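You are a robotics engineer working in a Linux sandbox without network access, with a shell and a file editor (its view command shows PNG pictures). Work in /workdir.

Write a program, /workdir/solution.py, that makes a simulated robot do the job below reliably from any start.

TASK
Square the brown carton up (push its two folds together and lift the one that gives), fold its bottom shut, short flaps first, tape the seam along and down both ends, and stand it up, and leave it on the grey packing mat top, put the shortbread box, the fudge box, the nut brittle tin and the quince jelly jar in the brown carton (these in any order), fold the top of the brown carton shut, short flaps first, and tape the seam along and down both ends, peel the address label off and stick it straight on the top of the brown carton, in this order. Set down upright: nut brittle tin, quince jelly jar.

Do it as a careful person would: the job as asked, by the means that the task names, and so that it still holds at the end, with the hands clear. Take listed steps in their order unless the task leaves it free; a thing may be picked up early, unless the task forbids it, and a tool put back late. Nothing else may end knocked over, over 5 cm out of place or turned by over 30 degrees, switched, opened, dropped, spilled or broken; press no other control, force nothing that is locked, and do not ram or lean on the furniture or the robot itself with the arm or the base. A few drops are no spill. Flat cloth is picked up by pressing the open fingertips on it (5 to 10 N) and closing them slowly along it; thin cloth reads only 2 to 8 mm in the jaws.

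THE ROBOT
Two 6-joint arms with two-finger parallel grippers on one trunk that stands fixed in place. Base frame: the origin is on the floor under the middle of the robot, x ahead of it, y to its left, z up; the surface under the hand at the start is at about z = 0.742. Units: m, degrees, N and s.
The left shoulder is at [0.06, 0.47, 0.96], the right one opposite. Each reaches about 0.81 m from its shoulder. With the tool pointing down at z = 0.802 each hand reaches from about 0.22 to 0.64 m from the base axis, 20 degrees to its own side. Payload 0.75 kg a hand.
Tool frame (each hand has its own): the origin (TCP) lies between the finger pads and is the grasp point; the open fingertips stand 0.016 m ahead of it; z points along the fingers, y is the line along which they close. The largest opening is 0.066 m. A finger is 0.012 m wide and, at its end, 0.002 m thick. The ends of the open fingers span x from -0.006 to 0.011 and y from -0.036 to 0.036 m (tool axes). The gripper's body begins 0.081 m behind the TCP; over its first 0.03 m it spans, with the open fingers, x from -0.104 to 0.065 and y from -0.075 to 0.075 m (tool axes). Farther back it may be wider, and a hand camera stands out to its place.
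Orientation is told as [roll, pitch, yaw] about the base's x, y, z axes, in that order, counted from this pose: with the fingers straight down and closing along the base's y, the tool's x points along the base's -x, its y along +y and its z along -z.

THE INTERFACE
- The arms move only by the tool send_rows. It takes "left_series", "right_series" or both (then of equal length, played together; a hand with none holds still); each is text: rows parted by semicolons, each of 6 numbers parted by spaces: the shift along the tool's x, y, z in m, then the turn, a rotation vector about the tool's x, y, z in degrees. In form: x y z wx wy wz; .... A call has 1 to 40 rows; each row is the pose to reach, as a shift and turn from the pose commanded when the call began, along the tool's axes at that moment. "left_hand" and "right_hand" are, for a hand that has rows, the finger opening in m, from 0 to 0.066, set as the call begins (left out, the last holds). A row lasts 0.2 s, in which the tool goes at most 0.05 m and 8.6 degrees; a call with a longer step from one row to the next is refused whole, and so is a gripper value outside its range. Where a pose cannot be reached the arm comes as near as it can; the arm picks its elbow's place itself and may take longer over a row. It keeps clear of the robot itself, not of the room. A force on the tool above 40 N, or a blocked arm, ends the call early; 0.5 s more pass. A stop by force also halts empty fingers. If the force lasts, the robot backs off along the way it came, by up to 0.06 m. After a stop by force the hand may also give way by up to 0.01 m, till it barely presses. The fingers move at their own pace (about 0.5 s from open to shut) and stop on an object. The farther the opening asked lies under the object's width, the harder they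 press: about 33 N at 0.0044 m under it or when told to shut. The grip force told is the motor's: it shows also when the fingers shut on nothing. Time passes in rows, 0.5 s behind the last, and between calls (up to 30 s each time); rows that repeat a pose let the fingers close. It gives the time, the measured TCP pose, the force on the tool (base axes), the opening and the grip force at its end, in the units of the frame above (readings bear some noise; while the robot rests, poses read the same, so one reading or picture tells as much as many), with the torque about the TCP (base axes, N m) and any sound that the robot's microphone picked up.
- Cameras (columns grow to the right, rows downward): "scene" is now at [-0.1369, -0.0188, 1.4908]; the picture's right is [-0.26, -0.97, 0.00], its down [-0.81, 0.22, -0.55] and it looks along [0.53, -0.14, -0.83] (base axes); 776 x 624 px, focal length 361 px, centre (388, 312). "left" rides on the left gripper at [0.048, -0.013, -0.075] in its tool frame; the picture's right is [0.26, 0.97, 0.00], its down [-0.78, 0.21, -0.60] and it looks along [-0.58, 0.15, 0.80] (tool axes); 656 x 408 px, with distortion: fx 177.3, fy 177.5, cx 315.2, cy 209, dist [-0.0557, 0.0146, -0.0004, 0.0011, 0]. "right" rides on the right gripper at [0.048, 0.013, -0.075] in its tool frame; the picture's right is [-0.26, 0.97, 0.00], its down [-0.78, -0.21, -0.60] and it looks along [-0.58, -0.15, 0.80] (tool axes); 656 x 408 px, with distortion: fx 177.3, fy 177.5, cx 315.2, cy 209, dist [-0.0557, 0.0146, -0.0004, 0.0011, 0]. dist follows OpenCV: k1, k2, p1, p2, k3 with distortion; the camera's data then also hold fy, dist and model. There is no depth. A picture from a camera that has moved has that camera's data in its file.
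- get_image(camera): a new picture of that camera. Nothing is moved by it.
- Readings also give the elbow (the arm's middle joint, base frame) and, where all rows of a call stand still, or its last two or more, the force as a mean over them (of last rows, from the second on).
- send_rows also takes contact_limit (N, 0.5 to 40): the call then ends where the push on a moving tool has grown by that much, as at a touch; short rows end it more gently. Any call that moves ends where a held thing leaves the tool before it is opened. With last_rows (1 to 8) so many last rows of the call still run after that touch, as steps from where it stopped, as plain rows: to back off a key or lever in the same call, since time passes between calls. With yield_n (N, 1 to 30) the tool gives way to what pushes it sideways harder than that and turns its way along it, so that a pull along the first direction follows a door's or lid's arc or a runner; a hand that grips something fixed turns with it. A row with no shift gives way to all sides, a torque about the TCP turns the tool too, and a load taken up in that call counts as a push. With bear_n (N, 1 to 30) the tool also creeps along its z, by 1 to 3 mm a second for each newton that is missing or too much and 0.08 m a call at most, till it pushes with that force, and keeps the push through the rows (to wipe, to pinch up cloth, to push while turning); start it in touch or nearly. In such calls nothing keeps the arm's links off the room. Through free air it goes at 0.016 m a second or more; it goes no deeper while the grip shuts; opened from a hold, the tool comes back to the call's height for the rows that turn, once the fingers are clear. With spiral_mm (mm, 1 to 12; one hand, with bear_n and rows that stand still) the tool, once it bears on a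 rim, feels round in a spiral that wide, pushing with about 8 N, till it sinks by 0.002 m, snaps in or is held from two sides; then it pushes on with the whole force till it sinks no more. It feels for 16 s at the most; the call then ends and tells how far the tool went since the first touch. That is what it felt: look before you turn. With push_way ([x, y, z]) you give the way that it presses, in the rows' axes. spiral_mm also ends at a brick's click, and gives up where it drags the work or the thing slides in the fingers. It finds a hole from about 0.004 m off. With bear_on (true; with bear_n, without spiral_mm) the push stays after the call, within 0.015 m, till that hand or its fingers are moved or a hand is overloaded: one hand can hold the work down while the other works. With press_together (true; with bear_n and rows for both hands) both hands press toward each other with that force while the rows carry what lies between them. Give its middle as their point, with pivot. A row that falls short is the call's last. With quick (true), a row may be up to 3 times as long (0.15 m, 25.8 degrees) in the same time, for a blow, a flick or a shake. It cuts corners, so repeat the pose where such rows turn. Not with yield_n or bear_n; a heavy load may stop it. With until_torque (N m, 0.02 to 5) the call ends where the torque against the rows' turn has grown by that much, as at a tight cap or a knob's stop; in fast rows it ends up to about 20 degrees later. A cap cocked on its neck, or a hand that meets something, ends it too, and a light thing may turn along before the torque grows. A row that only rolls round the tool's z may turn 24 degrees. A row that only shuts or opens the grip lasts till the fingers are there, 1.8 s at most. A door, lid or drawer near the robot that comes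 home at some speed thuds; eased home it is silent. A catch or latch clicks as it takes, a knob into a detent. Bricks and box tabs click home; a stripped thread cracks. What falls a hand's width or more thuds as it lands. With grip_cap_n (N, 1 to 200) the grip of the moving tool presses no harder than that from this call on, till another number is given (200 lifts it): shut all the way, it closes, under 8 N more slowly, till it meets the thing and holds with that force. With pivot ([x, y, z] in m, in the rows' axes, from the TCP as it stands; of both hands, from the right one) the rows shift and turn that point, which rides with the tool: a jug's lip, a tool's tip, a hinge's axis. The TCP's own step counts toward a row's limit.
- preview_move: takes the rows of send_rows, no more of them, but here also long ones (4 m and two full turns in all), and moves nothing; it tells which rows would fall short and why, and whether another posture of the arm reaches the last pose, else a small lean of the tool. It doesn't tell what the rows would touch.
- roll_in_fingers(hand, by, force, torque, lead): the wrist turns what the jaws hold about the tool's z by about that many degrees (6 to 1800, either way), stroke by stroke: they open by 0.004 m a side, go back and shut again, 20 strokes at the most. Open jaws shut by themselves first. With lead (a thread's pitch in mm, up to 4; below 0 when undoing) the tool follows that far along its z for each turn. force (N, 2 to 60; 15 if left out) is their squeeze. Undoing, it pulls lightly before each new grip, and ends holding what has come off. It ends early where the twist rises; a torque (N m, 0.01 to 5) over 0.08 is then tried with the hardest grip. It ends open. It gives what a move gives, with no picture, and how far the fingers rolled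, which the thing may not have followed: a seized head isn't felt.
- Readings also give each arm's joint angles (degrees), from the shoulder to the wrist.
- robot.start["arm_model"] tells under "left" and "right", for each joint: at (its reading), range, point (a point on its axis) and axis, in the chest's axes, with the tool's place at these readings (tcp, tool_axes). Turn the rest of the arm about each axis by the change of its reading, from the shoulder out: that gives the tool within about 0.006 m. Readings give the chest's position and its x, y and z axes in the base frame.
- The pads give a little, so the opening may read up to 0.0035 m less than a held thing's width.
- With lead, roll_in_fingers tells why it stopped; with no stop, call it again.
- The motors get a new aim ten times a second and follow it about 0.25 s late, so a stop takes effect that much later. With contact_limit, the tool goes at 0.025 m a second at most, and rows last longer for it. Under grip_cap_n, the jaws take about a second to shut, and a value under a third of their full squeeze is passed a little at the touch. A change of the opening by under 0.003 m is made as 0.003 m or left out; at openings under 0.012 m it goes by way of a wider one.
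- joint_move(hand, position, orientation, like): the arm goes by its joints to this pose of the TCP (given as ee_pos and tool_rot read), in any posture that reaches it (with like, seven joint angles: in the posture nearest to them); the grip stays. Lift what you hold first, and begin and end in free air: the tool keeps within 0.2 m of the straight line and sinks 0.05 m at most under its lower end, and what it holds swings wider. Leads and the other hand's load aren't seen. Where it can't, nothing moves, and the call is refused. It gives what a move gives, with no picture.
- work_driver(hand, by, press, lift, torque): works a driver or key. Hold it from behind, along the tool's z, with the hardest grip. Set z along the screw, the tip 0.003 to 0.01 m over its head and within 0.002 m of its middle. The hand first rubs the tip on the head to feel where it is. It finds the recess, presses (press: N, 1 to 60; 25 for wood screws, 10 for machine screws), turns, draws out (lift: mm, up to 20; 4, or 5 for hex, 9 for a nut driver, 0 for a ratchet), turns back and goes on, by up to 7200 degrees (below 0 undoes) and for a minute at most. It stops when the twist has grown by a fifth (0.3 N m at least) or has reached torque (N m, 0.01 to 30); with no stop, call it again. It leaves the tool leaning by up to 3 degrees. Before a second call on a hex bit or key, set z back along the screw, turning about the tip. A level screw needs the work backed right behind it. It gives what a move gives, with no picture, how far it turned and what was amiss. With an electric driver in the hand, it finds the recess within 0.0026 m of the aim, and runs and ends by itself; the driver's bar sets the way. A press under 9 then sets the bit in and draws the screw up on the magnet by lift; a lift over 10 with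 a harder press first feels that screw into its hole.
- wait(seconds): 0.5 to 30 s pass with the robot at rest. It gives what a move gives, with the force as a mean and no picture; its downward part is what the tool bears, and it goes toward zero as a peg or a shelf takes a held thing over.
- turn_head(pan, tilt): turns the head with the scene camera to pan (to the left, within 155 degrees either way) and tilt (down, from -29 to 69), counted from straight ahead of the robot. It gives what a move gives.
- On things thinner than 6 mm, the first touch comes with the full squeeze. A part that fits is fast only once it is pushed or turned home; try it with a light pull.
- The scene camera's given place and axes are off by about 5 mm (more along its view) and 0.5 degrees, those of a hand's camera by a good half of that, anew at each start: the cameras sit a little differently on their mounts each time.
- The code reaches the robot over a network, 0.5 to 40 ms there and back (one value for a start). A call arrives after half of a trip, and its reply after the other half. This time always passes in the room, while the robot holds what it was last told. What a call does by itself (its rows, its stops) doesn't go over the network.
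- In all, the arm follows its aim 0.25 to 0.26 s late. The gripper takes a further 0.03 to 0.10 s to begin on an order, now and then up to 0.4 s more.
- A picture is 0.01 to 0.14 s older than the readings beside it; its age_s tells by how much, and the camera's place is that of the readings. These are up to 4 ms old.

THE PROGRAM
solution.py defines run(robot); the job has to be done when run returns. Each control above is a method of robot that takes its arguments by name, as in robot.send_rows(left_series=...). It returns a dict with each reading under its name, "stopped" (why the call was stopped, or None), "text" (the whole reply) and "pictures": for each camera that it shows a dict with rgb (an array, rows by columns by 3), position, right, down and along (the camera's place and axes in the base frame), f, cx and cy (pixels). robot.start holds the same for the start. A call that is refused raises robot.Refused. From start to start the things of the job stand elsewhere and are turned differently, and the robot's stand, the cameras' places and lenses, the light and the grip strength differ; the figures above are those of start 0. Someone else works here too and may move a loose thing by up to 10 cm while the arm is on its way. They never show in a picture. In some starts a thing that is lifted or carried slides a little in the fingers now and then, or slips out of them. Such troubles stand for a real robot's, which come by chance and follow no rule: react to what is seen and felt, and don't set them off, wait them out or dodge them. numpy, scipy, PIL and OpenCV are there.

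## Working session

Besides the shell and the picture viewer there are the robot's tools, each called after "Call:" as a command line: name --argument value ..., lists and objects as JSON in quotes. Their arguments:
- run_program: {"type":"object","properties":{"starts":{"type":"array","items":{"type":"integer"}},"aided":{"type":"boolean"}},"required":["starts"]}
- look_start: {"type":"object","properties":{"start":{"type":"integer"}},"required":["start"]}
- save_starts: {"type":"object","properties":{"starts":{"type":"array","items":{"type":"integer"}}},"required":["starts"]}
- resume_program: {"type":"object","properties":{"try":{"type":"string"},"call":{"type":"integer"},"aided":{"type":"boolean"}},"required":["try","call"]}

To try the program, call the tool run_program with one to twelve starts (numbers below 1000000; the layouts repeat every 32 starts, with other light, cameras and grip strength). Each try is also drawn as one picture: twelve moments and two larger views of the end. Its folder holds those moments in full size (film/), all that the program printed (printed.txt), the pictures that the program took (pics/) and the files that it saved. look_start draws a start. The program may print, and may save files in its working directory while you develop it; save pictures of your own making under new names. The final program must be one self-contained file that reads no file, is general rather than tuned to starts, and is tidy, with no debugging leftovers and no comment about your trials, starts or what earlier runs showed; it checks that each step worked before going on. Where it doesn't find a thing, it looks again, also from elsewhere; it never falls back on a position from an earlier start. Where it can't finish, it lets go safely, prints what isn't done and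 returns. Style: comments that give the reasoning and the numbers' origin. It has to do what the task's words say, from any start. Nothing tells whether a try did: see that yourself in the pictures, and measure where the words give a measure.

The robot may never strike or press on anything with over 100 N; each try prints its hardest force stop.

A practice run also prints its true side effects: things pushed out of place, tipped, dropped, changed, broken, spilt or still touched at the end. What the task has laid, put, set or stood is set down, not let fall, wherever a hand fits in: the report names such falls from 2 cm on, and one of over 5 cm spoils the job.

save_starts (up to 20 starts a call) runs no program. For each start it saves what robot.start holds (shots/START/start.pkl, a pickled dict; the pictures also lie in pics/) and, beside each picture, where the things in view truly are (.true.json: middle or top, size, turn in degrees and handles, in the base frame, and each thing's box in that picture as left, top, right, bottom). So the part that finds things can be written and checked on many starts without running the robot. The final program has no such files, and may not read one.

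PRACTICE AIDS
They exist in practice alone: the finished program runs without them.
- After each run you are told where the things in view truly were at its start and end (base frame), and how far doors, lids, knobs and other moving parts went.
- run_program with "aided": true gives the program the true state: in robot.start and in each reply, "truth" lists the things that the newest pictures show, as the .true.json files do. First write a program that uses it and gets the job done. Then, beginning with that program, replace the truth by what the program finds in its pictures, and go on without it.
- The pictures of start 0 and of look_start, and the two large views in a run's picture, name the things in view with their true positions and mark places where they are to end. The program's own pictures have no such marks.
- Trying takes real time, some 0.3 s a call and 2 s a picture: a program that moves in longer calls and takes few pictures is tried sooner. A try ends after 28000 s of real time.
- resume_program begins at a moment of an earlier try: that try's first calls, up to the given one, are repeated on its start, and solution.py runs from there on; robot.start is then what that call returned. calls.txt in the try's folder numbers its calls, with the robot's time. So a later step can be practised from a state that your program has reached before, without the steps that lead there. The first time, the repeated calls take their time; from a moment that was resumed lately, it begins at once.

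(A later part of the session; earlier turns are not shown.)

```bash
cd /workdir && cat dev/carton.py dev/find.py dev/x4.py
```

```text
# ---------------------------------------------------------------- the carton

LONG, SHORT, FLAP, BOARD, SLOT = 0.22, 0.15, 0.075, 0.004, 0.002
HINGE = (0.051, 0.047)  # long and short flaps hinge this far from the walls' middle


CUBE = np.array(list(product((-1, 1), repeat=3)))


def vertices(middles, axes, halves):
    """The eight corners of each of some blocks."""
    return middles[:, None] + (CUBE * halves[:, None]) @ axes.transpose(0, 2, 1)


class Carton:
    """Where the carton is and how it is folded.

    Its x runs along a long wall and its z toward the end that is being worked on. Walls 0 to 3
    go round z, the long ones first and third; `skew` is the angle inside corner 0. Flap angles
    (0 straight, 90 shut) are listed for the +z end, then for the other end. `strips` counts the
    strips of tape on the +z end.
    """

    def __init__(self, centre, R, skew=90.0, flaps=np.zeros(8), strips=0):
        self.centre, self.R, self.skew, self.flaps, self.strips = vec(*centre), R, skew, vec(*flaps), strips

    def but(self, **changes):
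        return Carton(**{**vars(self), **changes})

    @property
    def yaw(self):
        return heading(self.R[:, 0])

    @property
    def upright(self):
        return self.R[2, 2] > 0.9

    def corner(self, i):
        along, across = ((-1, -1), (1, -1), (1, 1), (-1, 1))[i % 4]
        return self.centre + self.R @ (along * LONG * EX + across * SHORT * flat(self.skew)) / 2

    def wall(self, i):
        """Middle of the wall's inner face, its direction and its outward normal."""
        a, b = self.corner(i), self.corner(i + 1)
        return (a + b) / 2, unit(b - a), np.cross(unit(b - a), self.R[:, 2])

    def flap(self, i, angle=None):
        """Middle of the hinge, the way from there to the free edge, and the outer face's normal."""
        middle, _, out = self.wall(i)
        end = self.R[:, 2] * (1 if i < 4 else -1)
        angle = self.flaps[i] if angle is None else angle
        return (middle + end * HINGE[i % 2] + out * BOARD / 2,
                end * cos(angle) - out * sin(angle), out * cos(angle) + end * sin(angle))

    def boards(self):
        """Middles, axes and half sizes of the four walls and the eight flaps."""
        along = np.array([EX, flat(self.skew), -EX, -flat(self.skew)] * 3)
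        out = along[:, [1, 0, 2]] * (1, -1, 0)
        end = np.repeat([EZ, EZ, -EZ], 4, axis=0)
        angle = np.radians(np.r_[np.zeros(4), self.flaps])[:, None]
        way, normal = end * np.cos(angle) - out * np.sin(angle), out * np.cos(angle) + end * np.sin(angle)
        length, hinge = np.tile((LONG, SHORT), 6), np.tile(HINGE, 6)
        middles = (out * BOARD - np.roll(along * length[:, None], -1, axis=0)) / 2
        middles[4:] += (end * hinge[:, None] + way * FLAP / 2)[4:]
        halves = np.column_stack([length / 2, hinge, np.full(12, BOARD / 2)])
        halves[4:, 0] -= SLOT
        halves[4:, 1] = FLAP / 2
        return self.centre + middles @ self.R.T, self.R @ np.stack([along, way, normal], axis=2), halves

    def lowest(self):
        return vertices(*self.boards())[..., 2].min()

    def grounded(self):
        return self.but(centre=self.centre + (MAT - self.lowest()) * EZ)

    def folded(self, angle, *which):
        return self.but(flaps=[angle if i in which else now for i, now in enumerate(self.flaps)])

    def moved(self, x, y, yaw):
        """The carton elsewhere; a half turn makes no odds to it, so it turns the short way."""
        return self.but(centre=(x, y, self.centre[2]), R=rz(wrap(yaw - self.yaw, 180)) @ self.R)

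    def from_other_end(self):
        """The same carton, with its z toward the other end."""
        return Carton(self.centre, self.R @ rx(180), 180 - self.skew, self.flaps[[6, 5, 4, 7, 2, 1, 0, 3]])

    def is_near(self, other, distance, angle):
        return np.linalg.norm(self.centre - other.centre) < distance and np.linalg.norm(turn_between(self.R, other.R)) < angle

    def lid(self):
        """The middle of the shut end's outside, and the way along its seam toward the robot."""
        return self.centre + (HINGE[0] + BOARD / 2) * EZ, self.R[:, 0] * -np.sign(self.R[0, 0])

    def side_of(self, flaps, hand):
        """Which of these flaps faces this hand's side."""
        return max(flaps, key=lambda i: self.wall(i)[2] @ (EY if hand == "left" else -EY))

    def __call__(self, points):
        """The carton as an obstacle."""
        return np.min([outside(*(np.abs((points - middle) @ axes) - half).T)
                       for middle, axes, half in zip(*self.boards())], axis=0)


def lying(x, y, yaw, skew):
    """The carton on a long wall, x along `yaw` and its z to the right of that."""
    return Carton((x, y, MAT + BOARD + SHORT * sin(skew) / 2), rz(yaw) @ rx(90), skew)


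def on_end(x, y, yaw, skew=90.0, legs=FLAP):
    """The carton with its z up, standing on its lower flaps' edges or (legs=0) on a shut end."""
    return Carton((x, y, MAT + max(legs, BOARD / 2) + HINGE[0]), rz(yaw), skew, [0] * 4 + [0 if legs else 90] * 4)


# ---------------------------------------------------------------- finding things

# A block's twelve edges: the two axes whose faces meet there, the signs of these faces, the edge's own axis.
BLOCK_EDGES = np.array([(a, b, sa, sb, 3 - a - b) for a, b in ((0, 1), (0, 2), (1, 2)) for sa in (1, -1) for sb in (1, -1)])


def seen_edges(blocks, eye, ridges=False):
    """Points on the blocks' unhidden outlines, and the piece of edge that each stands for."""
    middles, axes, halves = blocks
    local = np.einsum("bi,bij->bj", eye - middles, axes)
    a, b, sa, sb, c = BLOCK_EDGES.T
    first, second = local[:, a] * sa > halves[:, a], local[:, b] * sb > halves[:, b]
    block, edge = np.nonzero((first | second if ridges else first ^ second) & (halves[:, c] > BOARD))
    arms = (axes * halves[:, None]).transpose(0, 2, 1)
    run = arms[block, c[edge]]
    points = middles[block] + arms[block, a[edge]] * sa[edge, None] + arms[block, b[edge]] * sb[edge, None]
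    points = (points[:, None] + np.linspace(-0.9, 0.9, 10)[:, None] * run[:, None]).reshape(-1, 3)
    rays = (points - eye) @ axes
    near, far = ((sign * np.sign(rays) * (halves[:, None] - 0.0002) - local[:, None]) / (rays + 1e-12) for sign in (-1, 1))
    seen = ~(near.max(axis=2) < np.minimum(far.min(axis=2), 1)).any(axis=0)
    return points[seen], np.repeat(run / 5, 10, axis=0)[seen]


class Edges:
    """Where the picture's colour steps, and in which direction: as a doubled angle, so that either sign counts."""

    def __init__(self, view):
        self.view = view
        r, g, b = np.moveaxis(np.log(blur(view.rgb, 0.6) + 20), 2, 0)
        # Card and wood differ more in hue than in brightness, and hue is grainier.
        dy, dx = np.gradient(np.array([g, blur(2.5 * (r - g), 0.7), blur(1.5 * (b - g), 0.7)]), axis=(1, 2))
        size = np.sqrt((dx ** 2 + dy ** 2).sum(axis=0))
        field = np.dstack([(dx ** 2 - dy ** 2).sum(axis=0), (2 * dx * dy).sum(axis=0)]) / ((size + 1e-6) * (size + 0.1))[..., None]
        # Taking off the local mean leaves nothing of the wood's grain.
        self.fine, self.coarse = ((blur(field, sigma) - blur(field, 5)) * view.free[..., None] for sigma in (0.5, 1.8))

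    def showing(self, points, pieces, coarse=False):
        """How clearly each piece of edge shows, and its length in pixels."""
        pixels = self.view.project(points)
        u, v = np.moveaxis(self.view.project(points + pieces) - pixels, -1, 0)
        field = sample(self.coarse if coarse else self.fine, pixels)
        return (field[..., 0] * (v * v - u * u) - 2 * field[..., 1] * u * v) / (u * u + v * v + 1e-12), np.hypot(u, v)

    def along(self, points, pieces, coarse=False):
        """The length (pixels) of these pieces of edge, weighted by how clearly each shows."""
        return np.multiply(*self.showing(points, pieces, coarse)).sum(axis=-1)

    def length(self, points, pieces):
        """The length (pixels) of as much of these pieces as is in view."""
        pixels = self.view.project(points)
        return np.linalg.norm(self.view.project(points + pieces) - pixels, axis=1) @ sample(self.view.free, pixels).clip(0.3)


def card_evidence(view, mat):
    """1 where something warm covers the mat, -1 on all that is grey or cool, 0 on what may be wood."""
    on_mat = np.zeros(view.free.shape, np.uint8)
    cv2.fillConvexPoly(on_mat, cv2.convexHull(np.int32(view.project(mat_edges(*mat)[0]).round())), 1)
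    on_mat = cv2.erode(on_mat, np.ones((3, 3), np.uint8)) > 0
    warm = warmth(view, 0.7)
    evidence = ((warm - np.percentile(warm[on_mat & (view.free > 0)], 6) - 0.35) / 0.15).clip(-1, 1)
    return np.where(on_mat, evidence, np.minimum(evidence, 0))


def find_carton(view, mat, guesses, reach=0.1, turns=range(-30, 31, 6), skews=(0, -14, 14)):
    """From guesses at how the carton stands and is folded: the best fit, and the share of its edges that show."""
    edges, eye = Edges(view), view.pose[0]
    stencil = Stencil(view, card_evidence(view, mat), guesses[0].centre, 0.4)

    def score(carton, guess, coarse=True):
        # Edges that do not show count against a fit. A flap seen edge on or face on shows little of its angle, so straying from the guess costs too.
        blocks = carton.boards()
        outlines = seen_edges(blocks, eye)
        return (edges.along(*outlines, coarse) * (2.2 if coarse else 1) - 0.2 * edges.length(*outlines) + 0.06 * stencil.cover(vertices(*blocks))
                - 0.5 * np.abs(carton.flaps - guess.flaps).sum() - 0.3 * abs(carton.skew - guess.skew))

    def swinging(guess):
        return guess.upright and not guess.strips

    def varied(carton, by):
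        return carton.but(centre=carton.centre + (*by[:2], 0), R=rz(by[2]) @ carton.R, skew=abs(carton.skew + by[3]),
                          flaps=carton.flaps + (*by[4:], 0, 0, 0, 0)).grounded()

    def refined(carton, guess, steps, finest, coarse=True):
        return varied(carton, climb(lambda by: score(varied(carton, by), guess, coarse), np.zeros(8), steps, finest)[1])

    grid = np.arange(-reach, reach + 0.001, 0.007)
    shifts = np.array([(x, y, 0) for x in grid for y in grid if math.hypot(x, y) <= reach])
    fits = []
    for guess in guesses:
        peaks = []
        # Until an end is shut, the walls may lean otherwise than guessed.
        loose = guess.flaps[[0, 4]].max() < 60
        for turned, skewed in product(turns, [by for by in skews if by == 0 or loose and 15 < guess.skew + by < 110]):
            points, pieces = seen_edges(varied(guess, vec(0, 0, turned, skewed, 0, 0, 0, 0)).boards(), eye)
            scores = edges.along(points[::2] + shifts[:, None], pieces[::2], True)
            for _ in range(3):
                best = shifts[scores.argmax()]
                peaks.append(varied(guess, vec(*best[:2], turned, skewed, 0, 0, 0, 0)))
                scores[np.linalg.norm(shifts - best, axis=1) < 0.02] = -np.inf
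        for carton in [guess] + sorted(peaks, key=lambda peak: -score(peak, guess))[:3]:
            carton = refined(carton, guess, (0.004, 0.004, 2, 4, 0, 0, 0, 0), 0.5)
            for i in range(4 * swinging(guess)):
                carton = max((carton.folded(carton.flaps[i] + by, i) for by in range(-48, 49, 6)), key=lambda option: score(option, guess))
            fits.append((refined(carton, guess, (0.004, 0.004, 2, 4, *[5 * swinging(guess)] * 4), 0.5), guess))
    carton, guess = max(fits, key=lambda fit: score(*fit) - 150 * np.linalg.norm(fit[0].centre - fit[1].centre))
    carton = refined(carton, guess, (0.002, 0.002, 1, 2, *[3 * swinging(guess)] * 4), 0.2, False)
    outlines = seen_edges(carton.boards(), eye)
    return carton, edges.along(*outlines) / edges.length(*outlines)


def circle(pose, radius, count=36):
    """Points round a circle in a frame's x-y plane, and the piece of edge that each stands for."""
    ring = np.array([flat(angle) for angle in np.arange(count) * 360 / count])
    return pose[0] + radius * ring @ pose[1].T, 2 * math.pi * radius / count * np.cross(EZ, ring) @ pose[1].T


def tints(view, mat):
    """Redness, blueness, brightness and what parts brown (above 0) from yellow.

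    They are logarithms, counted from the mat's grey so as to be free of the light and the camera.
    """
    logs = np.log(blur(view.rgb, 0.8) + 8)
    spots = vec(*mat[:2], MAT) + np.array([(x, y, 0) for x in np.linspace(-0.145, 0.145, 30) for y in np.linspace(-0.205, 0.205, 40)])
    pixels = view.project(spots)
    found = sample(logs, pixels)[sample(view.free, pixels) > 0.99]
    warm = found[:, 0] - found[:, 2]
    r, g, b = np.moveaxis(logs - np.median(found[warm < np.percentile(warm, 6) + 0.15], axis=0), 2, 0)
    return r - g, b - g, g, r - g + 0.4 * (b - g)


def without_tape(view, carton, spots):
    """Those spots (point, normal) along the seam at which the view shows no tape.

    On a wall tape is warmer than the card beside it by 0.5, card by less than 0.1. On the lid glare
    can take the difference down to 0.035, but there a bare seam shows as a dark line.
    """
    logs, across = np.log(blur(view.rgb, 0.7) + 8), np.cross(carton.lid()[1], EZ)

    def taped(point, normal):
        def colours(offsets):
            pixels = view.project(point + offsets[:, None, None] * across + np.outer((-0.003, 0, 0.003), np.cross(across, normal)))
            return sample(logs, pixels).mean(axis=1)[sample(view.free, pixels).min(axis=1) > 0.99]

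        seam, beside = colours(np.linspace(-0.012, 0.012, 17)), colours(vec(-0.042, -0.038, -0.034, 0.034, 0.038, 0.042))
        if len(seam) < 4 + 8 * normal[2] or len(beside) < 2 or unit(view.pose[0] - point) @ normal < 0.25:
            return False
        r, g, b = np.median(seam, axis=0) - beside.mean(axis=0)
        line = np.median(seam[:, 1]) - seam[:, 1].min()
        return np.linalg.norm((r - g, b - g, g)) > 0.012 + line if normal[2] else r - b > 0.2

    return [spot for spot in spots if not taped(*spot)]


def gun_at2(carton, hold, s, z, rake, along, up, rock):
    top, seam = carton.lid()
    force = along * seam + up * EZ
    x, y = -seam * cos(rake) - EZ * sin(rake), EZ * cos(rake) - seam * sin(rake)
    gun = put(top + s * seam + z * EZ + 0.0003 * force, np.column_stack([x, y, np.cross(x, y)]), ROLLER)
    sense = np.sign(np.cross(ROLLER - GUN_GRIP, force @ gun[1])[2])
    gun = placed(gun, put(GUN_GRIP, rz(sense * rock), GUN_GRIP))
    return pushing(placed(gun, hold), force, roller_in(hold))


def experiment(b):
    helping = hold_for_taping(b)
    b.carton = b.carton.folded(90, 0, 1, 2, 3); see_carton(b); carton = b.carton = b.carton.folded(90, 0, 1, 2, 3)
    plan = plan_taping(b)["right"]
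    gun = b.holding = grip_handle(b, 180); log('finger force', b.now.get('right_finger_force', 0))
    b.move("right", *gun_swing(gun), step=0.02)
    b.shift("right", 0.08 * EZ)
    for q in GUN_POSTURES[:4]: b.by_joints("right", q)
    def hh(tag):
        h = see_hold(b, GUN_HOLD); log(tag, 'hold', ints(1000 * h[0]), ints(Rotation.from_matrix(h[1] @ aim(0, 0, 180).T).as_euler("ZYX", degrees=True)), 'm%.2f' % HOLD[1], b.now.get('right_finger_force', 0), b.opening('right')); return h
    hh('up')
    b.grip("right", 0.0, grip_cap_n=18); b.wait(1); hh('cap18')
    b.grip("right", 0.0, grip_cap_n=200); hh('cap200')
    b.by_joints("right", GUN_POSTURES[4]); hold = hh('ready')
    wall = LONG / 2 + BOARD + ROLLER_RADIUS
    b.jump("right", *gun_at2(carton, hold, -wall - 0.04, 0.05, 105, 0, 0, 0)[:2], like=plan.posture)
    top, seam = carton.lid()
    def go(*st, step=0.012, look=False):
        nonlocal hold
        b.move("right", gun_at2(carton, hold, *st), step=step, swing=4)
        if look:
            b.wait(0.5); hold = see_hold(b, hold); note('station', b, carton, hold, st[:5])
            t = true_box(); log('     w%.1f ff%.0f carton %.1f' % (1000 * b.opening('right'), b.now.get('right_finger_force', 0), 1000 * (t.centre - c0) @ seam))
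    c0 = true_box().centre
    for rake, rock, zs in ((110, 7, 1), (98, 7, 1), (110, 13, 1), (98, 13, 1), (110, 7, -1), (122, 13, 1), (110, 19, 1)):
        log('PASS', rake, rock, zs); HEARD.clear()
        z = (-0.048, -0.028, -0.008)[::zs]
        go(-wall - 0.012, z[0], rake, 0, 0, 0); b.settle("right", within=0.002)
        go(-wall, z[0], rake, 7, 2 * zs, rock, step=0.006, look=True)
        go(-wall, z[1], rake, 7, 2 * zs, rock, step=0.006, look=True)
        go(-wall, z[2], rake, 7, 2 * zs, rock, step=0.006, look=True)
        go(-wall - 0.015, z[2], rake, 0, 0, 0)
        go(-wall - 0.03, 0.05, 105, 0, 0, 0)
        b.shift("right", 0.13 * np.cross(EZ, seam)); b.shift("right", -0.13 * np.cross(EZ, seam)); b.wait(0.5); hold = see_hold(b, hold); log('   after', *HEARD, ints(1000 * hold[0]))

STAGES = STAGES[:5] + (("x", experiment),)
```

```bash
cd /workdir && cat dev/dbg.py dev/dbgrun.py dev/fake.py fk lg tmp/ed.py
```

```text
import time, pickle, os, glob, json, traceback
np.set_printoptions(precision=4, suppress=True, linewidth=200)
_log = open('log.txt', 'w', buffering=1)
def log(*a): print(*[(np.round(x, 4) if isinstance(x, (np.ndarray, float)) else x) for x in a], file=_log)
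def why(hand, poses, obstacles, q):
    poses = [p[:2] for p in poses]
    poses = poses[:1] + [pose for a, b in zip(poses, poses[1:]) for pose in between(a, b, steps_between(a, b, 0.05, 12))]; L = []
    for k, pose in enumerate(poses):
        n = solve_joints(hand, *pose, q)
        m = np.minimum(n - JOINT_LOW, JOINT_HIGH - n); L += [(m.min(), 'q%d' % (m.argmin() + 1), k), (35 - np.abs(n - q).max(), 'step', k), (abs(n[4]) - 4 if n[4] * q[4] > 0 else -2.5, 'singular', k)]; q = n
        for j, o in enumerate((table, *obstacles)):
            d = o(outline(*pose)); L += [(1000 * d.min(), 'obst%d pt%s' % (j, GRIPPER[d.argmin()].round(2)), k), (1000 * (o((pose[0] - pose[1][:, 2] * 0.2)[None])[0] - 0.06), 'wrist obst%d' % j, k)]
    L += [(1000 * finger_room(poses, 0.06, [o]), 'finger ' + o.name, 0) for o in obstacles if isinstance(o, Thing)]
    v = min(L); return '<- %s at %d/%d' % (v[1], v[2], len(poses))
QUIET = {'transfer'}; TRUTH = {'n': 0}; FAKE = bool(os.environ.get('FAKE')); PLANNING = [0]; OFFSET = [0]; SPY = []; T0 = time.time()
def call_no(): return OFFSET[0] + SPY[0].n
def ints(v): return '[' + ' '.join('%.0f' % (x + 1e-3) for x in np.ravel(v)) + ']'
def brief(c): return 'c%s yaw%.0f zt%.0f sk%.0f f%s' % (ints(1000 * c.centre), c.yaw, math.degrees(math.acos(np.clip(c.R[2, 2], -1, 1))), c.skew, ints(c.flaps))
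def off(b): return np.r_[b.mat[:2] - true_mat()[:2], 0]
def keep(kind, b, view, *data):
    os.makedirs('views', exist_ok=True)
    pickle.dump(dict(kind=kind, png=cv2.imencode('.png', np.uint8(view.rgb[:, :, ::-1]))[1], free=np.packbits(view.free > 0), pose=view.pose, focal=view.focal, middle=view.middle,
                     mat=b.mat, off=off(b), data=freeze(data), truth={k: v for k, v in TRUTH.items() if k == 'n' or v['n'] == TRUTH['n']}, carton=freeze(b.carton)),
                open('views/%04d_%s.pkl' % (call_no(), kind), 'wb'))
def true_thing(k):
    x = TRUTH.get({'tape gun': 'red tape gun'}.get(k, k))
    if k == 'label feeder': x = TRUTH.get('address label'); return x and Feeder(k, *(vec(*x['centre']) + .026 * flat(x['yaw'] + 90))[:2], x['yaw'] + 90)
    if k == 'tape gun': return x and Gun(k, *(vec(*x['centre']) + rz(x['yaw']) @ vec(.0375, .009, 0))[:2], x['yaw'])
    return x and Thing(k, *x['centre'][:2], x['yaw'])
def terr(b, t):
    x = true_thing(t.name); return 'err%s' % ints(np.r_[1000 * (t.foot - x.foot - off(b))[:2], 0 if len(t.yaws()) == 1 else wrap(t.yaw - x.yaw, 180)]) if x else ''
def note(*a):
    k = a[0]
    if k == 'choose':
        if a[2] not in QUIET and not PLANNING[0]: log(a[1][0], a[2], 'room %.0f' % a[3][0], a[3][1] and [x for x in a[3][1] if not isinstance(x, Thing)], None if a[3][2] is None else ints(a[3][2]), why(a[1], a[4](*a[3][1]), a[5], a[3][2]) if a[3][2] is not None and a[3][0] < 3 else '')
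    elif k == 'calibration': log('mat', a[2], 'scene', a[3], 'kept', len(a[5]), 'of', len(a[1][3]), *['\n%s %s' % (h, a[4][h].round(3)) for h in HANDS])
    elif k == 'glide': print(a[1][2], end=' ', file=_log)
    elif k == 'jump':
        if a[2] > 1 or a[4] < 0.01: log('jump', a[1], a[2], '%.3f %.3f' % a[3:])
    elif k in ('shot', 'adjust'): pass
    elif k == 'place': log('PLACE', 'room %.0f' % a[4][0], a[4][1] and 'nr %d %s' % (a[3].index(a[4][1]), brief(a[4][1])))
    elif k == 'carton':
        b, view, guesses, c, shown = a[1:]; t = true_box() if len(TRUTH) > 1 else None; e = ''
        if t: t = like(t, c); e = 'err%s f%s' % (ints(np.r_[1000 * (c.centre - t.centre - off(b)), turn_between(t.R, c.R) @ t.R[2], c.skew - t.skew]), ints((c.flaps - t.flaps)[:4]))
        log('#%d SEE' % call_no(), brief(c), 'shown %.2f' % shown, e); keep(k, b, view, guesses, c, shown, t)
    elif k in ('thing', 'recheck'):
        b, view, t, score = a[1:]; log('#%d' % call_no(), k, t.name, ints(np.r_[1000 * t.foot[:2], t.yaw]), 'score %.2f' % score, terr(b, t)); keep(k + '_' + t.name[:3], b, view, t, score)
    elif k == 'tape':
        b, view, cam, c, bare = a[1:]; log('#%d TAPE' % call_no(), cam, ''.join('.' if any(np.allclose(p[0], q[0]) for q in bare) else '#' for p in tape_spots(c))); keep('tape_' + cam, b, view, c)
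    elif k == 'white': log('#%d white' % call_no(), a[3]); keep(k, a[1], a[2])
    elif k == 'hold':
        b, view, hold, match = a[1:]; HOLD[:] = hold, match, true_hold(b, hold); keep(k, b, view, *HOLD)
    elif k == 'station':
        b, c, hold, st = a[1:]; top, seam = c.lid(); o = []
        for h in HOLD[0], HOLD[2]:
            if h:
                g = placed(b.pose('right'), relative(h, (np.zeros(3), np.eye(3)))); r = g[0] + g[1] @ ROLLER - top
                o += [ints([1000 * r @ seam, 1000 * r @ np.cross(seam, EZ), 1000 * r[2], math.degrees(math.atan2(-g[1][2, 0], -g[1][:, 0] @ seam)), math.degrees(g[1][2, 2])])]
        log('#%d st' % call_no(), ints(vec(*st) * (1000, 1000, 1, 1, 1)), *o, 'm%.2f' % HOLD[1], 'F' + ints(b.force('right')), ' '.join(HEARD)); HEARD.clear()
    else: log(*a)
HOLD = [None, 0, None]; HEARD = []
def true_hold(b, hold):
    g = TRUTH.get('red tape gun')
    if not g or g['n'] != TRUTH['n']: return None
    prior = placed(b.pose('right'), relative(hold, (np.zeros(3), np.eye(3)))); c, h = vec(*g['centre']) + off(b), vec(*g['handles'][0]) + off(b)
    def res(w):
        R = turn(w) @ prior[1]
        return np.r_[1000 * (R @ vec(0.0938, 0.0169, 0) - (c - h)), wrap(heading(R[:, 0]) - g['yaw']) * math.hypot(*R[:2, 0]), math.degrees(math.acos(np.clip(R[2, 2], -1, 1))) - g['tilt'], 0.05 * w]
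    R = turn(least_squares(res, np.zeros(3)).x) @ prior[1]
    return relative((c + R @ vec(0.0375, 0.009, 0), R), b.pose('right'))
class Spy:
    def __init__(s, r): s.r = r; s.start = r.start; s.Refused = r.Refused; s.n = 0; s.note(r.start); SPY.append(s)
    def note(s, rep):
        t = rep.get('truth') or []
        if isinstance(t, dict): t = t['things']
        for x in t: TRUTH[x['name']] = dict(x, n=s.n)
        TRUTH['n'] = s.n
    def __getattr__(s, name):
        def f(**k):
            rep = getattr(s.r, name)(**k); s.n += 1; s.note(rep)
            if rep.get('stopped'): log('STOP', call_no(), rep['stopped'][:110])
            for l in rep['text'].split('\n'):
                if l.startswith('heard: ') and ('rip' in l or 'snap' in l): HEARD.append(l[7:])
                elif l and l != 'taken' and 'joints allow' not in l and 'stops so far' not in l and not l.startswith(('stopped in', 'time_s', 'left_', 'right_', 'chest', 'head pan')): log('TEXT', call_no(), l[:160])
            return rep
        return f
def snap(b, name, *cams):
    for cam in () if FAKE or b.mat is None else cams: keep(name + '_' + cam, b, look(b, cam))
    if HEARD: log('heard', *HEARD); HEARD.clear()
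SIDES = ('front', 'right', 'back', 'left'); LAST = [None]
def true_box(T=None):
    """carton frame: x A->B, y front->back, z toward the BOTTOM end"""
    T = T or TRUTH; n = T['n']; pts = []; skew = LAST[0].skew if LAST[0] else 2.0; flaps = LAST[0].flaps.copy() if LAST[0] else np.zeros(8)
    fresh = {k: x for k, x in T.items() if k != 'n' and x['n'] == n}
    for i, s in enumerate(SIDES):
        x = fresh.get('brown carton %s wall' % s)
        if x: skew = 180 - x['now'] if s == 'back' else x['now']
    m = Carton((0, 0, 0), np.eye(3), skew)
    for i, s in enumerate(SIDES):
        x = fresh.get('brown carton %s wall' % s if i else 'brown carton')
        if x: pts.append((m.wall(i)[0] + 0.002 * m.wall(i)[2], x['centre']))
        for j, e in ((i, 'bottom'), (i + 4, 'top')):
            x = fresh.get('brown carton %s %s flap' % (s, e))
            if x:
                flaps[j] = x['now']; h, d, _ = m.flap(j, x['now']); pts += [(h, x['pivot']), (h + d * 0.0375, x['centre']), (h + m.wall(i)[1] * (0.1 if j > 3 else -0.1), vec(*x['pivot']) + 0.1 * vec(*x['axis']))]
    if len(pts) < 3: return LAST[0]
    a, c = (np.array(v, float) for v in zip(*pts)); R = Rotation.align_vectors(c - c.mean(0), a - a.mean(0))[0].as_matrix()
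    LAST[0] = Carton(c.mean(0) - R @ a.mean(0), R, skew, flaps); return LAST[0]
def flipped(c):
    return Carton(c.centre, c.R @ rx(180), 180 - c.skew, c.flaps[[6, 5, 4, 7, 2, 1, 0, 3]])
def half_turned(c):
    return Carton(c.centre, c.R @ rz(180), c.skew, c.flaps[[2, 3, 0, 1, 6, 7, 4, 5]])
def like(c, prior):
    return max((c, flipped(c), half_turned(c), half_turned(flipped(c))), key=lambda k: np.trace(k.R.T @ prior.R))
def show(b, tag='', thing=None):
    if FAKE: return
    o = []; c = true_box() if len(TRUTH) > 1 else None
    if c and not thing: o.append(brief(like(c, b.carton)))
    x = TRUTH.get(getattr(thing, 'name', thing))
    if x and x['n'] == TRUTH['n']: o.append('%s y%.0f t%s' % (ints(1000 * vec(*x['centre'])), x['yaw'], x.get('tilt')))
    log('#%d' % call_no(), tag, *o, '|', *['%s e%s F%s w%.0f' % (h[0], ints(b.lag(h) * 1000), ints(b.force(h)), 1000 * b.opening(h)) for h in HANDS if np.linalg.norm(b.goal(h)[0] - PARK[h][0]) > 0.02])
def start_no():
    return int(os.environ.get('FAKE') or os.getcwd().split('start')[-1].split('_')[0])
_static = {}
def static():
    if not _static: _static.update({t['name']: t for f in sorted(glob.glob('/workdir/shots/%d/pics/*.true.json' % (start_no() % 32))) for t in json.load(open(f))['things']})
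    return _static
def true_mat(): return vec(*static()['grey packing mat top']['top'])
def freeze(v):
    if isinstance(v, (Carton, Thing, Arm)): return ('@', type(v).__name__, dict(vars(v)))
    if isinstance(v, dict): return {k: freeze(x) for k, x in v.items()}
    if isinstance(v, (list, tuple)): return type(v)(freeze(x) for x in v)
    return v
def thaw(v):
    if isinstance(v, tuple) and len(v) == 3 and isinstance(v[0], str) and v[0] == '@': o = object.__new__(globals()[v[1]]); vars(o).update(v[2]); return o
    if isinstance(v, dict): return {k: thaw(x) for k, x in v.items()}
    if isinstance(v, (list, tuple)): return type(v)(thaw(x) for x in v)
    return v


_best_place = best_place
def best_place(b, options, *planners):
    def quiet(planner):
        def f(trial):
            PLANNING[0] += 1
            try: return planner(trial)
            finally: PLANNING[0] -= 1
        return f
    t = time.time(); r = _best_place(b, options, *[quiet(p) for p in planners])
    if time.time() - t > 10: log('slow planning %.0f' % (time.time() - t))
    return r
if FAKE:
    def calibrate(b): b.mat = vec(*true_mat()[:2], 0); park(b, *HANDS)
    def see_carton(b, *others):
        if not b.gun_home:
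            i = static()['brown carton inside']; b.carton = lying(*(vec(*i['top']) + rz(i['yaw']) @ vec(0.075, 0.045, 0))[:2], i['yaw'], 2); log(brief(b.carton))
        return b.carton
    def see_things(b, *names):
        for k in names:
            if k not in b.things: b.things[k] = true_thing(k)
    def recheck(b, hand, thing, share=1): return thing
    def still_there(b): return True
    def whiteness(b, points): return 1.0 * b.label_laid
    def look(b, *a, **k): return None
    def bare_spots(b): peer_at(b, *tape_spots(b.carton)[0]); peer_at(b, *tape_spots(b.carton)[2]); peer_at(b, *tape_spots(b.carton)[9]); return []
    def see_hold(b, hold): return hold
STAGE = [0]; GOES = 4
_finish = finish
def finish(b):
    _finish(b)
    if not FAKE: mark(b, STAGE[0], '--- sub')
def mark(b, k, tag='=== MARK'):
    b.wait(0.5); log(tag, k, STAGES[k][0] if k < len(STAGES) and tag[0] == '=' else '', 'call', call_no(), 't %.0f' % b.now['time_s'], 'real %.0f' % (time.time() - T0))
    pickle.dump(dict(t=b.now['time_s'], p=b.now['left_ee_pos'] + b.now['right_ee_pos'], n=call_no(), k=k, last=freeze(LAST[0]), body=freeze({n: v for n, v in vars(b).items() if n not in ('robot', 'now')})), open('mark_%d.pkl' % k if tag[0] == '=' else 'mark_%d_%d.pkl' % (k, call_no()), 'wb'))
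def run(robot):
    b = Body(Spy(robot)); first = 0
    if b.now['time_s'] > 0.5 or os.environ.get('MARK'):
        def cost(f):
            m = pickle.load(open(f, 'rb'))
            return abs(m['t'] - b.now['time_s']) / 3 + 200 * np.abs(vec(*m['p']) - vec(*b.now['left_ee_pos'], *b.now['right_ee_pos'])).max() if 'body' in m else 1e9
        f = os.environ.get('MARK') or min(sorted(glob.glob('/workdir/runs/*_start%d/mark_*.pkl' % start_no()))[::-1], key=cost); m = pickle.load(open(f, 'rb'))
        vars(b).update(thaw(m['body'])); OFFSET[0] = m['n']; LAST[0] = thaw(m['last']); first = m['k']; log('resumed', f, cost(f))
        if FAKE:
            for h in HANDS: robot.cmd[h] = b.arm[h].command; robot.q[h] = b.arm[h].q
            b.wait(1)
    for k in range(first, min(UNTIL, len(STAGES))):
        STAGE[0] = k
        try:
            if not work_at(b, *STAGES[k]): log('GAVE UP'); return
        except Exception: log('CRASH', traceback.format_exc()); raise
        mark(b, k + 1)
"""dry run: python3 dev/fake.py START  (ideal arms, static world, table stops the fingertips)"""
import sys, os, json, pickle, runpy, glob, traceback
sys.path.insert(0, '/workdir/dev')
from base import *
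N = int(sys.argv[1]); os.environ['FAKE'] = str(N); os.makedirs('/workdir/tmp/fake/%d' % N, exist_ok=True); os.chdir('/workdir/tmp/fake/%d' % N)
S = pickle.load(open(f'/workdir/shots/{N % 32}/start.pkl', 'rb'))
things = {}
for f in glob.glob(f'/workdir/shots/{N % 32}/pics/*.true.json'):
    for t in json.load(open(f))['things']: things[t['name']] = t
m = things['grey packing mat top']['top']
things.setdefault('red tape gun', dict(name='red tape gun', centre=[m[0] + 0.019, m[1] - 0.31, 0.769], yaw=5.0, tilt=0, handles=[[m[0] - 0.073, m[1] - 0.328, 0.769]]))
class Fake:
    class Refused(Exception): pass
    def __init__(s):
        s.start = dict(S, truth=list(things.values())); s.t = 0; s.n = 0
        s.cmd = {h: (vec(*S[h + '_ee_pos']), from_rpy(S[h + '_tool_rot'])) for h in HANDS}
        s.q = {h: np.delete(S[h + '_joint angles'], 2) for h in HANDS}; s.w = {h: 0.066 for h in HANDS}; s.way = {h: np.zeros(6) for h in HANDS}
    def reply(s):
        r = dict(S, stopped=None, text='', time_s=s.t, truth=list(things.values())); s.n += 1
        for h in HANDS:
            q = s.q[h] + joint_lag(h, s.q[h], s.way[h]); p, R = links(h, q)[2:]
            low = min((p + R @ vec(0.002, y, 0.016))[2] for y in (-s.w[h] / 2 - .002, s.w[h] / 2 + .002)); p = p + EZ * max(0, 0.743 - low)
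            r.update({h + '_ee_pos': list(p), h + '_tool_rot': list(to_rpy(R)), h + '_opening': s.w[h], h + '_joint angles': list(np.insert(q, 2, 0))})
        return r
    def send_rows(s, **k):
        for h in HANDS:
            if h + '_series' in k:
                p0, R0 = s.cmd[h]; rows = k[h + '_series'].split(';'); s.w[h] = k.get(h + '_hand', s.w[h])
                for row in rows:
                    v = vec(*map(float, row.split())); s.cmd[h] = (p0 + R0 @ v[:3], R0 @ turn(v[3:])); q = solve_joints(h, *s.cmd[h], s.q[h])
                    if np.abs(q - s.q[h]).max() > 25: print('FAST JOINT', s.n, h, s.q[h].round(), q.round())
                    s.way[h] = np.clip(s.way[h] + (q - s.q[h]) / 0.15, -1, 1); s.q[h] = q
        s.t += 0.2 * len(rows) + 0.5; return s.reply()
    def joint_move(s, hand, position, orientation, like):
        s.cmd[hand] = (vec(*position), from_rpy(orientation)); s.q[hand] = solve_joints(hand, *s.cmd[hand], np.delete(like, 2)); s.t += 2; s.way[hand] *= 0; return s.reply()
    def get_image(s, camera): return dict(S, text='', stopped=None, truth=list(things.values()))
    def turn_head(s, **k): return s.reply()
    def wait(s, seconds): s.t += seconds; return s.reply()
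F = Fake()
try: runpy.run_path('/workdir/solution.py')['run'](F); print('fake', N, 'ok: calls', F.n, 'time %.0f' % F.t)
except Exception: print('fake', N, 'calls', F.n, ''.join(l for l in traceback.format_exc().splitlines(True) if 'solution.py' not in l and '^^' not in l)[-900:])
#!/bin/bash
cd /workdir; (if [ $# = 0 ]; then seq 0 31; else echo "$@" | tr ' ' '\n'; fi) | xargs -P 2 -I{} sh -c 'OMP_NUM_THREADS=1 python3 dev/fake.py {} > tmp/fake/{}.txt 2>&1'
for n in ${@:-$(seq 0 31)}; do echo "$n: $(grep -v 'FAST JOINT' tmp/fake/$n.txt | uniq | tr '\n' ' ' | cut -c1-420) | mv $(grep -c '^move' tmp/fake/$n/log.txt) carry $(grep -c carry_the tmp/fake/$n/log.txt) drag $(grep -c drag_the tmp/fake/$n/log.txt) low: $(grep -E '^. .* room (-[0-9]+|0|1|2) ' tmp/fake/$n/log.txt | awk '{printf "%s:%s ", $2, $4}') $(grep slow tmp/fake/$n/log.txt | tr '\n' ' ')"; done
#!/bin/bash
# ./lg start [from-pattern] [lines] [cols]: the newest run's log of a start
cd /workdir; r=$(ls -d runs/*_start$1 | tail -1); echo "== $r"; sed -n "/${2:-.}/,\$p" $r/log.txt | head -${3:-60} | sed -E 's/([^0-9])0\./\1./g; s/\[ +/[/g; s/ +\]/]/g; s/ +/ /g' | cut -c1-${4:-190}
def ed(f, *pairs):
    p = '/workdir/dev/%s.py' % f; s = open(p).read()
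    for a, c in zip(pairs[::2], pairs[1::2]):
        assert s.count(a) == 1, (f, s.count(a), a[:80]); s = s.replace(a, c)
    open(p, 'w').write(s)
def redef(f, name, text):
    """replace the top-level def `name`"""
    import re
    p = '/workdir/dev/%s.py' % f; s = open(p).read()
    m = re.search(r'^def %s\(.*?(?=^\n\n\S|\Z)' % name, s, re.S | re.M); assert m, name
    open(p, 'w').write(s[:m.start()] + text.strip('\n') + '\n' + s[m.end():])
```

```bash
cd /workdir && sed -n 1,120p dev/thing.py; grep -n "PARK\b" dev/see.py | head; sed -n '/^def look/,/^def /p' dev/see.py; cat tmp/c9.py tmp/c11.py
```

```text
# ---------------------------------------------------------------- goods, label feeder and tape gun

SIZES = {"nut brittle tin": (0.051, 0.051, 0.062), "quince jelly jar": (0.048, 0.048, 0.058),
         "fudge box": (0.075, 0.05, 0.036), "shortbread box": (0.11, 0.046, 0.04),
         "label feeder": (0.118, 0.12, 0.075), "tape gun": (0.108, 0.108, 0.058)}
GOODS = list(SIZES)[:4]
LIDS = {"nut brittle tin": 0.051, "quince jelly jar": 0.044}

# Colours as ranges of the tints (see there), wide enough for glare and shade.
WHITE, BLUE = ((-0.1, 0.12), (-0.12, 0.1), (0.35, 9)), ((-9, 0.15), (0.1, 9), (-9, 0.2))
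YELLOW, ORANGE = ((-0.1, 0.3), (-9, -0.14), (0.28, 9), (-9, -0.03)), ((0.15, 9), (-9, -0.15), (-9, 0.3))
PINK, ROSE = ((0, 0.45), (-0.1, 0.1), (0.25, 9)), ((0.25, 0.6), (-0.2, 0.1), (-9, 0.35))
MINT, GREEN = ((-9, -0.03), (-0.25, 0.05), (0.1, 9)), ((-9, -0.08), (-0.45, 0), (-9, 0.3))
DARK, RED = ((-0.08, 0.1), (-0.1, 0.08), (-9, 0.15)), ((0.45, 9), (-0.22, 0.1), (-9, 0.4))
COLOURS = dict(zip(SIZES, ((WHITE, BLUE), (YELLOW, ORANGE), (PINK, ROSE), (MINT, GREEN), (WHITE, DARK), (RED, RED))))


class Thing:
    """A box or can that stands at (x, y) on `floor`, its length along `yaw`."""

    def __init__(self, name, x=0.0, y=0.0, yaw=0.0, floor=TABLE, lean=0.0):
        self.name, self.foot, self.yaw, self.size = name, vec(x, y, floor), yaw, vec(*SIZES[name])
        self.lean = lean  # about its length, while it is being set down
        self.round = self.size[0] == self.size[1]
        self.top = self.foot + self.size[2] * EZ

    def at(self, x, y, yaw):
        return type(self)(self.name, x, y, yaw, self.foot[2])

    def points(self, xs, ys, z):
        return self.foot + np.array(list(product(xs, ys, [z]))) @ rz(self.yaw).T

    def yaws(self):
        return [0] if self.round else range(0, 180, 15)

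    def __call__(self, points):
        """The thing as an obstacle."""
        x, y, z = np.abs((points - self.foot) @ rz(self.yaw)).T
        half, above = self.size / 2, points[:, 2] - self.top[2]
        return outside(np.hypot(x, y) - half[0], above) if self.round else outside(x - half[0], y - half[1], above)

    def rim(self):
        """Points round its foot."""
        ring = np.array([flat(a) for a in range(0, 360, 15)])
        ring = ring if self.round else (ring * 1.5).clip(-1, 1)
        return self.foot + (ring * self.size / 2) @ rz(self.yaw).T

    def patches(self, eye):
        """Points of its two colours: on its top, and on the sides that face the eye."""
        rim = self.rim()
        top = self.top + np.vstack([(rim[::2] - self.foot) * 0.8, (rim[::4] - self.foot) * 0.4])
        ahead = rim[self(rim + 0.01 * unit((eye - self.foot) * (1, 1, 0)) + 0.01 * EZ) > 0.006]
        return top, np.vstack([ahead[i::2] + share * self.size[2] * EZ for i, share in enumerate((0.25, 0.6))])

    def edges(self, eye):
        if self.round:
            return circle((self.top, np.eye(3)), LIDS[self.name] / 2)
        return seen_edges(((self.foot + self.top)[None] / 2, rz(self.yaw)[None], self.size[None] / 2), eye, True)

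    def azimuths(self, hand):
        """The ways in which the fingers may lean with the jaws across its width, the handiest first."""
        reach = heading(self.foot - SHOULDER[hand])
        return [reach + a for a in (0, 30, -30, 60, -60, 90, -90)] if self.round else [reach + wrap(self.yaw - reach, 180)]

    def grasp(self, azimuth, tilt, roll):
        """High up, so that the gripper's rail stays above the carton's walls."""
        lean = turn(self.lean * flat(self.yaw))
        height = self.size[2] - (0.008 if self.round else 0.004)
        return self.foot + lean[:, 2] * height + abs(sin(self.lean)) * self.size[1] / 2 * EZ, lean @ aim(azimuth, tilt, roll)


LABEL, OVERHANG = vec(0.114, 0.076), 0.024


class Feeder(Thing):
    """The label lies on its top and overhangs the end from which `yaw` points."""

    def yaws(self):
        return range(0, 360, 12)

    def label(self):
        return self.top - (self.size[0] / 2 + OVERHANG - LABEL[0] / 2) * flat(self.yaw)

    def patches(self, eye):
        return (self.points((-0.078, -0.05, -0.02, 0.005, 0.026), (-0.033, 0.033), self.size[2]),
                np.vstack([self.points((-0.035, 0, 0.04), (-0.052, 0.052), self.size[2]), self.points([0.046], (-0.025, 0, 0.025), self.size[2])]))

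    def edges(self, eye):
        body = self.points([0.0045], [0], 0.0365)[0]  # a thin bar stands ahead of it
        return seen_edges((np.array([body, self.label()]), np.array([rz(self.yaw)] * 2),
                           np.array([(0.107, 0.118, 0.073), (*LABEL, 0.001)]) / 2), eye)


# The gun's frame: origin in the roll's middle, x toward the roller, z along the roll's axle.
ROLL_RADIUS, HUB_RADIUS, ROLL_SIDE, AXLE = 0.054, 0.0375, 0.0255, 0.029
HANDLE, HANDLE_HALF = vec(-0.1217, -0.027, 0), vec(0.064, 0.0105, 0.015)
ROLLER, ROLLER_RADIUS = vec(0.103, -0.058, 0), 0.0125
GUN_GRIP = vec(-0.093, -0.027, -0.003)


class Gun(Thing):
    """The tape gun lying on its side, with (x, y) under its roll's middle."""

    def yaws(self):
        return range(0, 360, 8)

    def frame(self):
        return self.foot + AXLE * EZ, rz(self.yaw)

    def __call__(self, points):
        x, y, z = ((points - self.frame()[0]) @ self.frame()[1]).T
        return np.min([super().__call__(points), outside(np.abs(x + 0.037) - 0.155, np.abs(y + 0.027) - 0.012, z - 0.02),
                       outside(np.abs(x - 0.083) - 0.035, np.abs(y + 0.045) - 0.028, z - AXLE)], axis=0)

    def patches(self, eye):
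        return (self.points((-0.018, 0, 0.018), (-0.018, 0, 0.018), AXLE + ROLL_SIDE),
                self.points(np.linspace(-0.18, -0.075, 9), [HANDLE[1]], AXLE + 0.012))

226:PARK = {"left": (vec(0.28, 0.40, 1.08), aim(-15, 10)), "right": (vec(0.28, -0.48, 1.08), aim(0, 10))}
def look(b, camera="scene", pan=None):
    """A new view, its pose corrected and the robot marked in it. With `pan` the head looks aside for it."""
    if pan is not None:
        b.robot.turn_head(**{**HEAD, "pan": pan})
    view = View(b.picture(camera))
    if pan is not None:
        b.robot.turn_head(**HEAD)
    view.pose = nudged(view.told if camera == "scene" else b.arm[camera].truly(view.told, b.joints(camera)), b.mount[camera])
    for hand in HANDS:
        solids = arm_solids(hand, b.pose(hand), b.joints(hand), b.opening(hand))
        view.hide(solids[:2] if hand == camera else solids, 3)
    return view


def sighting_poses(hand, mat, count):
exec(open('/workdir/tmp/V.py').read().split("if __name__")[0])
def body(f):
    m=pickle.load(open(f,'rb')); b=object.__new__(Body); vars(b).update(thaw(m['body'])); return b
exec(open('/workdir/tmp/c9.py').read())
note=lambda *a: None
b=body('runs/079_start15/mark_2.pkl'); b.things={}; b.mat=vec(0.51,-0.26,0)
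def pin(carton, at):
    near=carton.R[:,2]; ledge=carton.corner(0) + carton.R @ vec(at, 0, HINGE[0] + FLAP)
    def rising_flaps(points):
        return outside((ledge - points) @ -near - 0.002, points[:, 2] - MAT - SHORT - 0.01)
    def pin_the_ledge(turned, tilt):
        R = edgewise(heading(-near) + turned, tilt, -1)
        return [put(ledge + near * out + z * EZ, R, lower_tip(R, 0)) for out, z in ((0.05, 0.1), (0.02, -0.002), (-0.01, -0.002))][:2]+[put(ledge-0.002*EZ,R,lower_tip(R,0))]
    try: p=b.choose("left", pin_the_ledge, product((0, -10,-20), (45, 48, 52)), [rising_flaps], enough=20,least=-20); return '%3.0f(%d,%d)'%(p.room,*p.option)
    except NoWay: return '     x     '
for at in (0.11,0.085):
  for yaw in (-120,-110,-100,-90):
    for x in (0.44,0.48,0.52):
        o=[]
        for y in (-0.19,-0.22,-0.25,-0.28,-0.31):
            c=lying(x,y,yaw,2)
            try: l=plan_lifting(b,c.moved(*(c.centre - 0.012 * c.R[:,2] + 0.004 * c.R[:, 0])[:2], c.yaw - 4)).room if at>0.1 else 0
            except NoWay: l=-9
            o.append('%-11s %3.0f'%(pin(c,at),l))
        print(at,yaw,x,' | '.join(o))
```

```bash
cd /workdir && grep -h refused runs/079*/log.txt | cut -c1-330 | head -8; for s in $(ls -d runs/079* | sed 's/.*start//'); do echo "$s $(grep -E 'peeling room|lay_the_label room' runs/079_start$s/log.txt | head -2 | tr '\n' ' ' | cut -c1-220) $(grep MARK runs/079_start$s/log.txt | tail -1)"; done; grep -E 'peeling room|lay_the_label room|jump left' runs/077*/log.txt | head -8 | cut -c1-200; ./lg 5 'finger force' 12 170;  grep -E 'PASS|carton -?[0-9]|after' runs/080*/log.txt | tr '\n' ' ' | tr -s ' ' | cut -c1-1500; sed -n '/^def find_hold/,$p' dev/thing.py
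```

```text
refused right [   0.    1.  128. -120.  -38.   -6.] [ -2. -33. 117.  -3.  86.   0.] it found no way there; nothing moved
refused left [ 42.  20.  97. 124. -59. -15.] [ 18. -31. 116.  -1.  85.  -1.] it found no way there; nothing moved
refused left [ 42.  20.  97. 124. -59. -15.] [ 30. -16. 103.  62.  13.  -8.] it found no way there; nothing moved
refused left [ 42.  20.  97. 124. -59. -15.] [ 30. -31.  98.  62.  13.  -8.] it found no way there; nothing moved
refused left [ 42.  20.  97. 124. -59. -15.] [ 30. -46.  93.  62.  13.  -8.] it found no way there; nothing moved
refused left [ 48.   4.  94. 131. -74. -27.] [ 18. -31. 116.  -1.  85.  -1.] it found no way there; nothing moved
refused left [ 48.   4.  94. 131. -74. -27.] [ 33. -24. 101.  65.   5. -14.] it found no way there; nothing moved
refused left [ 48.   4.  94. 131. -74. -27.] [ 33. -39.  96.  65.   5. -14.] it found no way there; nothing moved
11  === MARK 2 square the carton up call 67 t 88 real 206
14 l peeling room 13 [45, 20, 12, 1] [60 31 119 87 -75 55]  l peeling room 13 [45, 20, 12, 1] [60 31 119 87 -75 55]   === MARK 11 stick the label on call 709 t 1055 real 2653
15  === MARK 2 square the carton up call 61 t 80 real 204
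16  === MARK 10 shut and tape the top call 748 t 1141 real 2945
19 l peeling room 10 [30, -20, 12, 1] [16 36 108 140 49 -63]  l peeling room 10 [30, -20, 12, 1] [16 36 108 140 49 -63]   === MARK 11 stick the label on call 1046 t 1517 real 3937
2  === MARK 8 pack the goods call 384 t 586 real 1424
21  === MARK 2 square the carton up call 61 t 81 real 196
26  === MARK 5 shut and tape the bottom call 178 t 259 real 625
3 l peeling room 14 [45, 20, 12, 1] [57 38 103 87 -73 46]  l peeling room 14 [45, 20, 12, 1] [57 38 103 87 -73 46]   === MARK 11 stick the label on call 1172 t 1653 real 4338
30  === MARK 2 square the carton up call 52 t 67 real 158
5  === MARK 2 square the carton up call 64 t 80 real 208
8  === MARK 2 square the carton up call 72 t 92 real 216
runs/077_start0/log.txt:jump left 1 0.001 0.006
runs/077_start1/log.txt:l peeling room 11 [45, 20, 12, 1] [55 47 84 87 -69 35] 
runs/077_start1/log.txt:l lay_the_label room 0 [22] [68 64 34 101 -66 -2] <- q2 at 6/10
runs/077_start10/log.txt:jump left 1 0.005 0.010
runs/077_start10/log.txt:l peeling room 10 [45, 0, 12, 1] [65 40 97 76 -62 48] 
runs/077_start10/log.txt:l lay_the_label room 13 [28] [77 51 55 104 -60 8] 
runs/077_start14/log.txt:jump left 1 0.005 0.010
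runs/077_start18/log.txt:jump left 1 -0.001 0.004
== runs/079_start5
PASS 110 7 1 w24.2 ff24 carton -0.1 w24.4 ff25 carton -0.0 w24.4 ff25 carton 0.0 after snap [-95 -26 -2] PASS 98 7 1 w23.7 ff26 carton 0.0 w23.9 ff25 carton 0.1 w24.2 ff25 carton 0.1 after [-99 -26 -2] PASS 110 13 1 w25.3 ff25 carton 0.6 w25.5 ff25 carton 0.8 w25.5 ff25 carton 0.9 after snap [-105 -26 -1] PASS 98 13 1 w25.3 ff25 carton 1.0 w25.3 ff25 carton 1.0 w25.3 ff25 carton 1.1 after [-111 -26 -1] PASS 110 7 -1 w23.7 ff25 carton 1.1 w23.7 ff25 carton 1.1 w23.9 ff24 carton 1.1 after snap [-115 -27 0] PASS 122 13 1 w25.1 ff25 carton 1.3 w25.3 ff26 carton 1.3 w25.3 ff25 carton 1.3 after [-120 -25 -2] PASS 110 19 1 w26.2 ff25 carton 3.2 w26.5 ff25 carton 3.3 w26.5 ff24 carton 3.4 after snap [-127 -25 -0] 
def find_hold(view, prior, count=500):
    """How the gun sits in the hand, and how clearly its edges show there; the view's pose is in tool axes.

    The narrow fingers let it slip, pivot about the jaws' line and rock between them. A millimetre moves
    the roll by several pixels, so a crowd of guesses is bred, on a small picture first.
    """
    points, pieces = gun_close_up()
    random = np.random.default_rng(0)
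    spread = vec(0.005, 0.0008, 0.004, 5, 6, 0.6)
    start = np.r_[prior[0], Rotation.from_matrix(prior[1] @ aim(0, 0, 180).T).as_euler("ZYX", degrees=True)] * (1, 0, 1, 0, 1, 0) + (0, -0.026, 0, 0, 0, 0)

    def holds(crowd):
        return crowd[..., :3], Rotation.from_euler("ZYX", crowd[..., 3:], degrees=True).as_matrix() @ aim(0, 0, 180)

    def look_at(crowd):
        p, R = holds(crowd)
        at = (points - p[:, None]) @ R
        return edges.showing(at, pieces @ R, coarse)[0].mean(axis=1), sample(edges.view.free, edges.view.project(at)).mean(axis=1)

    def score(crowd):
        # An edge in view that does not show counts against a guess.
        shown, in_view = look_at(crowd)
        return shown / (0.1 if coarse else 0.3) - 0.35 * in_view - 0.004 * (((crowd - start) / spread) ** 2).sum(axis=1)

    crowd = start + spread * random.normal(size=(count, 6))
    for shrink, coarse in ((6, True), (3, True), (1, True), (1, False)):
        edges = Edges(view.shrunk(shrink))
        scores = score(crowd)
        for _ in range(10):
            a, b, c = crowd[random.integers(count, size=(3, count))]
            young = a + random.uniform(0, 0.8, (count, 1)) * (b - c) + 0.01 * spread * random.normal(size=(count, 6))
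            crowd, scores = np.vstack([crowd, young]), np.r_[scores, score(young)]
            fittest = np.argsort(-scores)[:count]
            crowd, scores = crowd[fittest], scores[fittest]
    shown, in_view = look_at(crowd[:1])
    return holds(crowd[0]), shown[0] / max(0.5, in_view[0])
```

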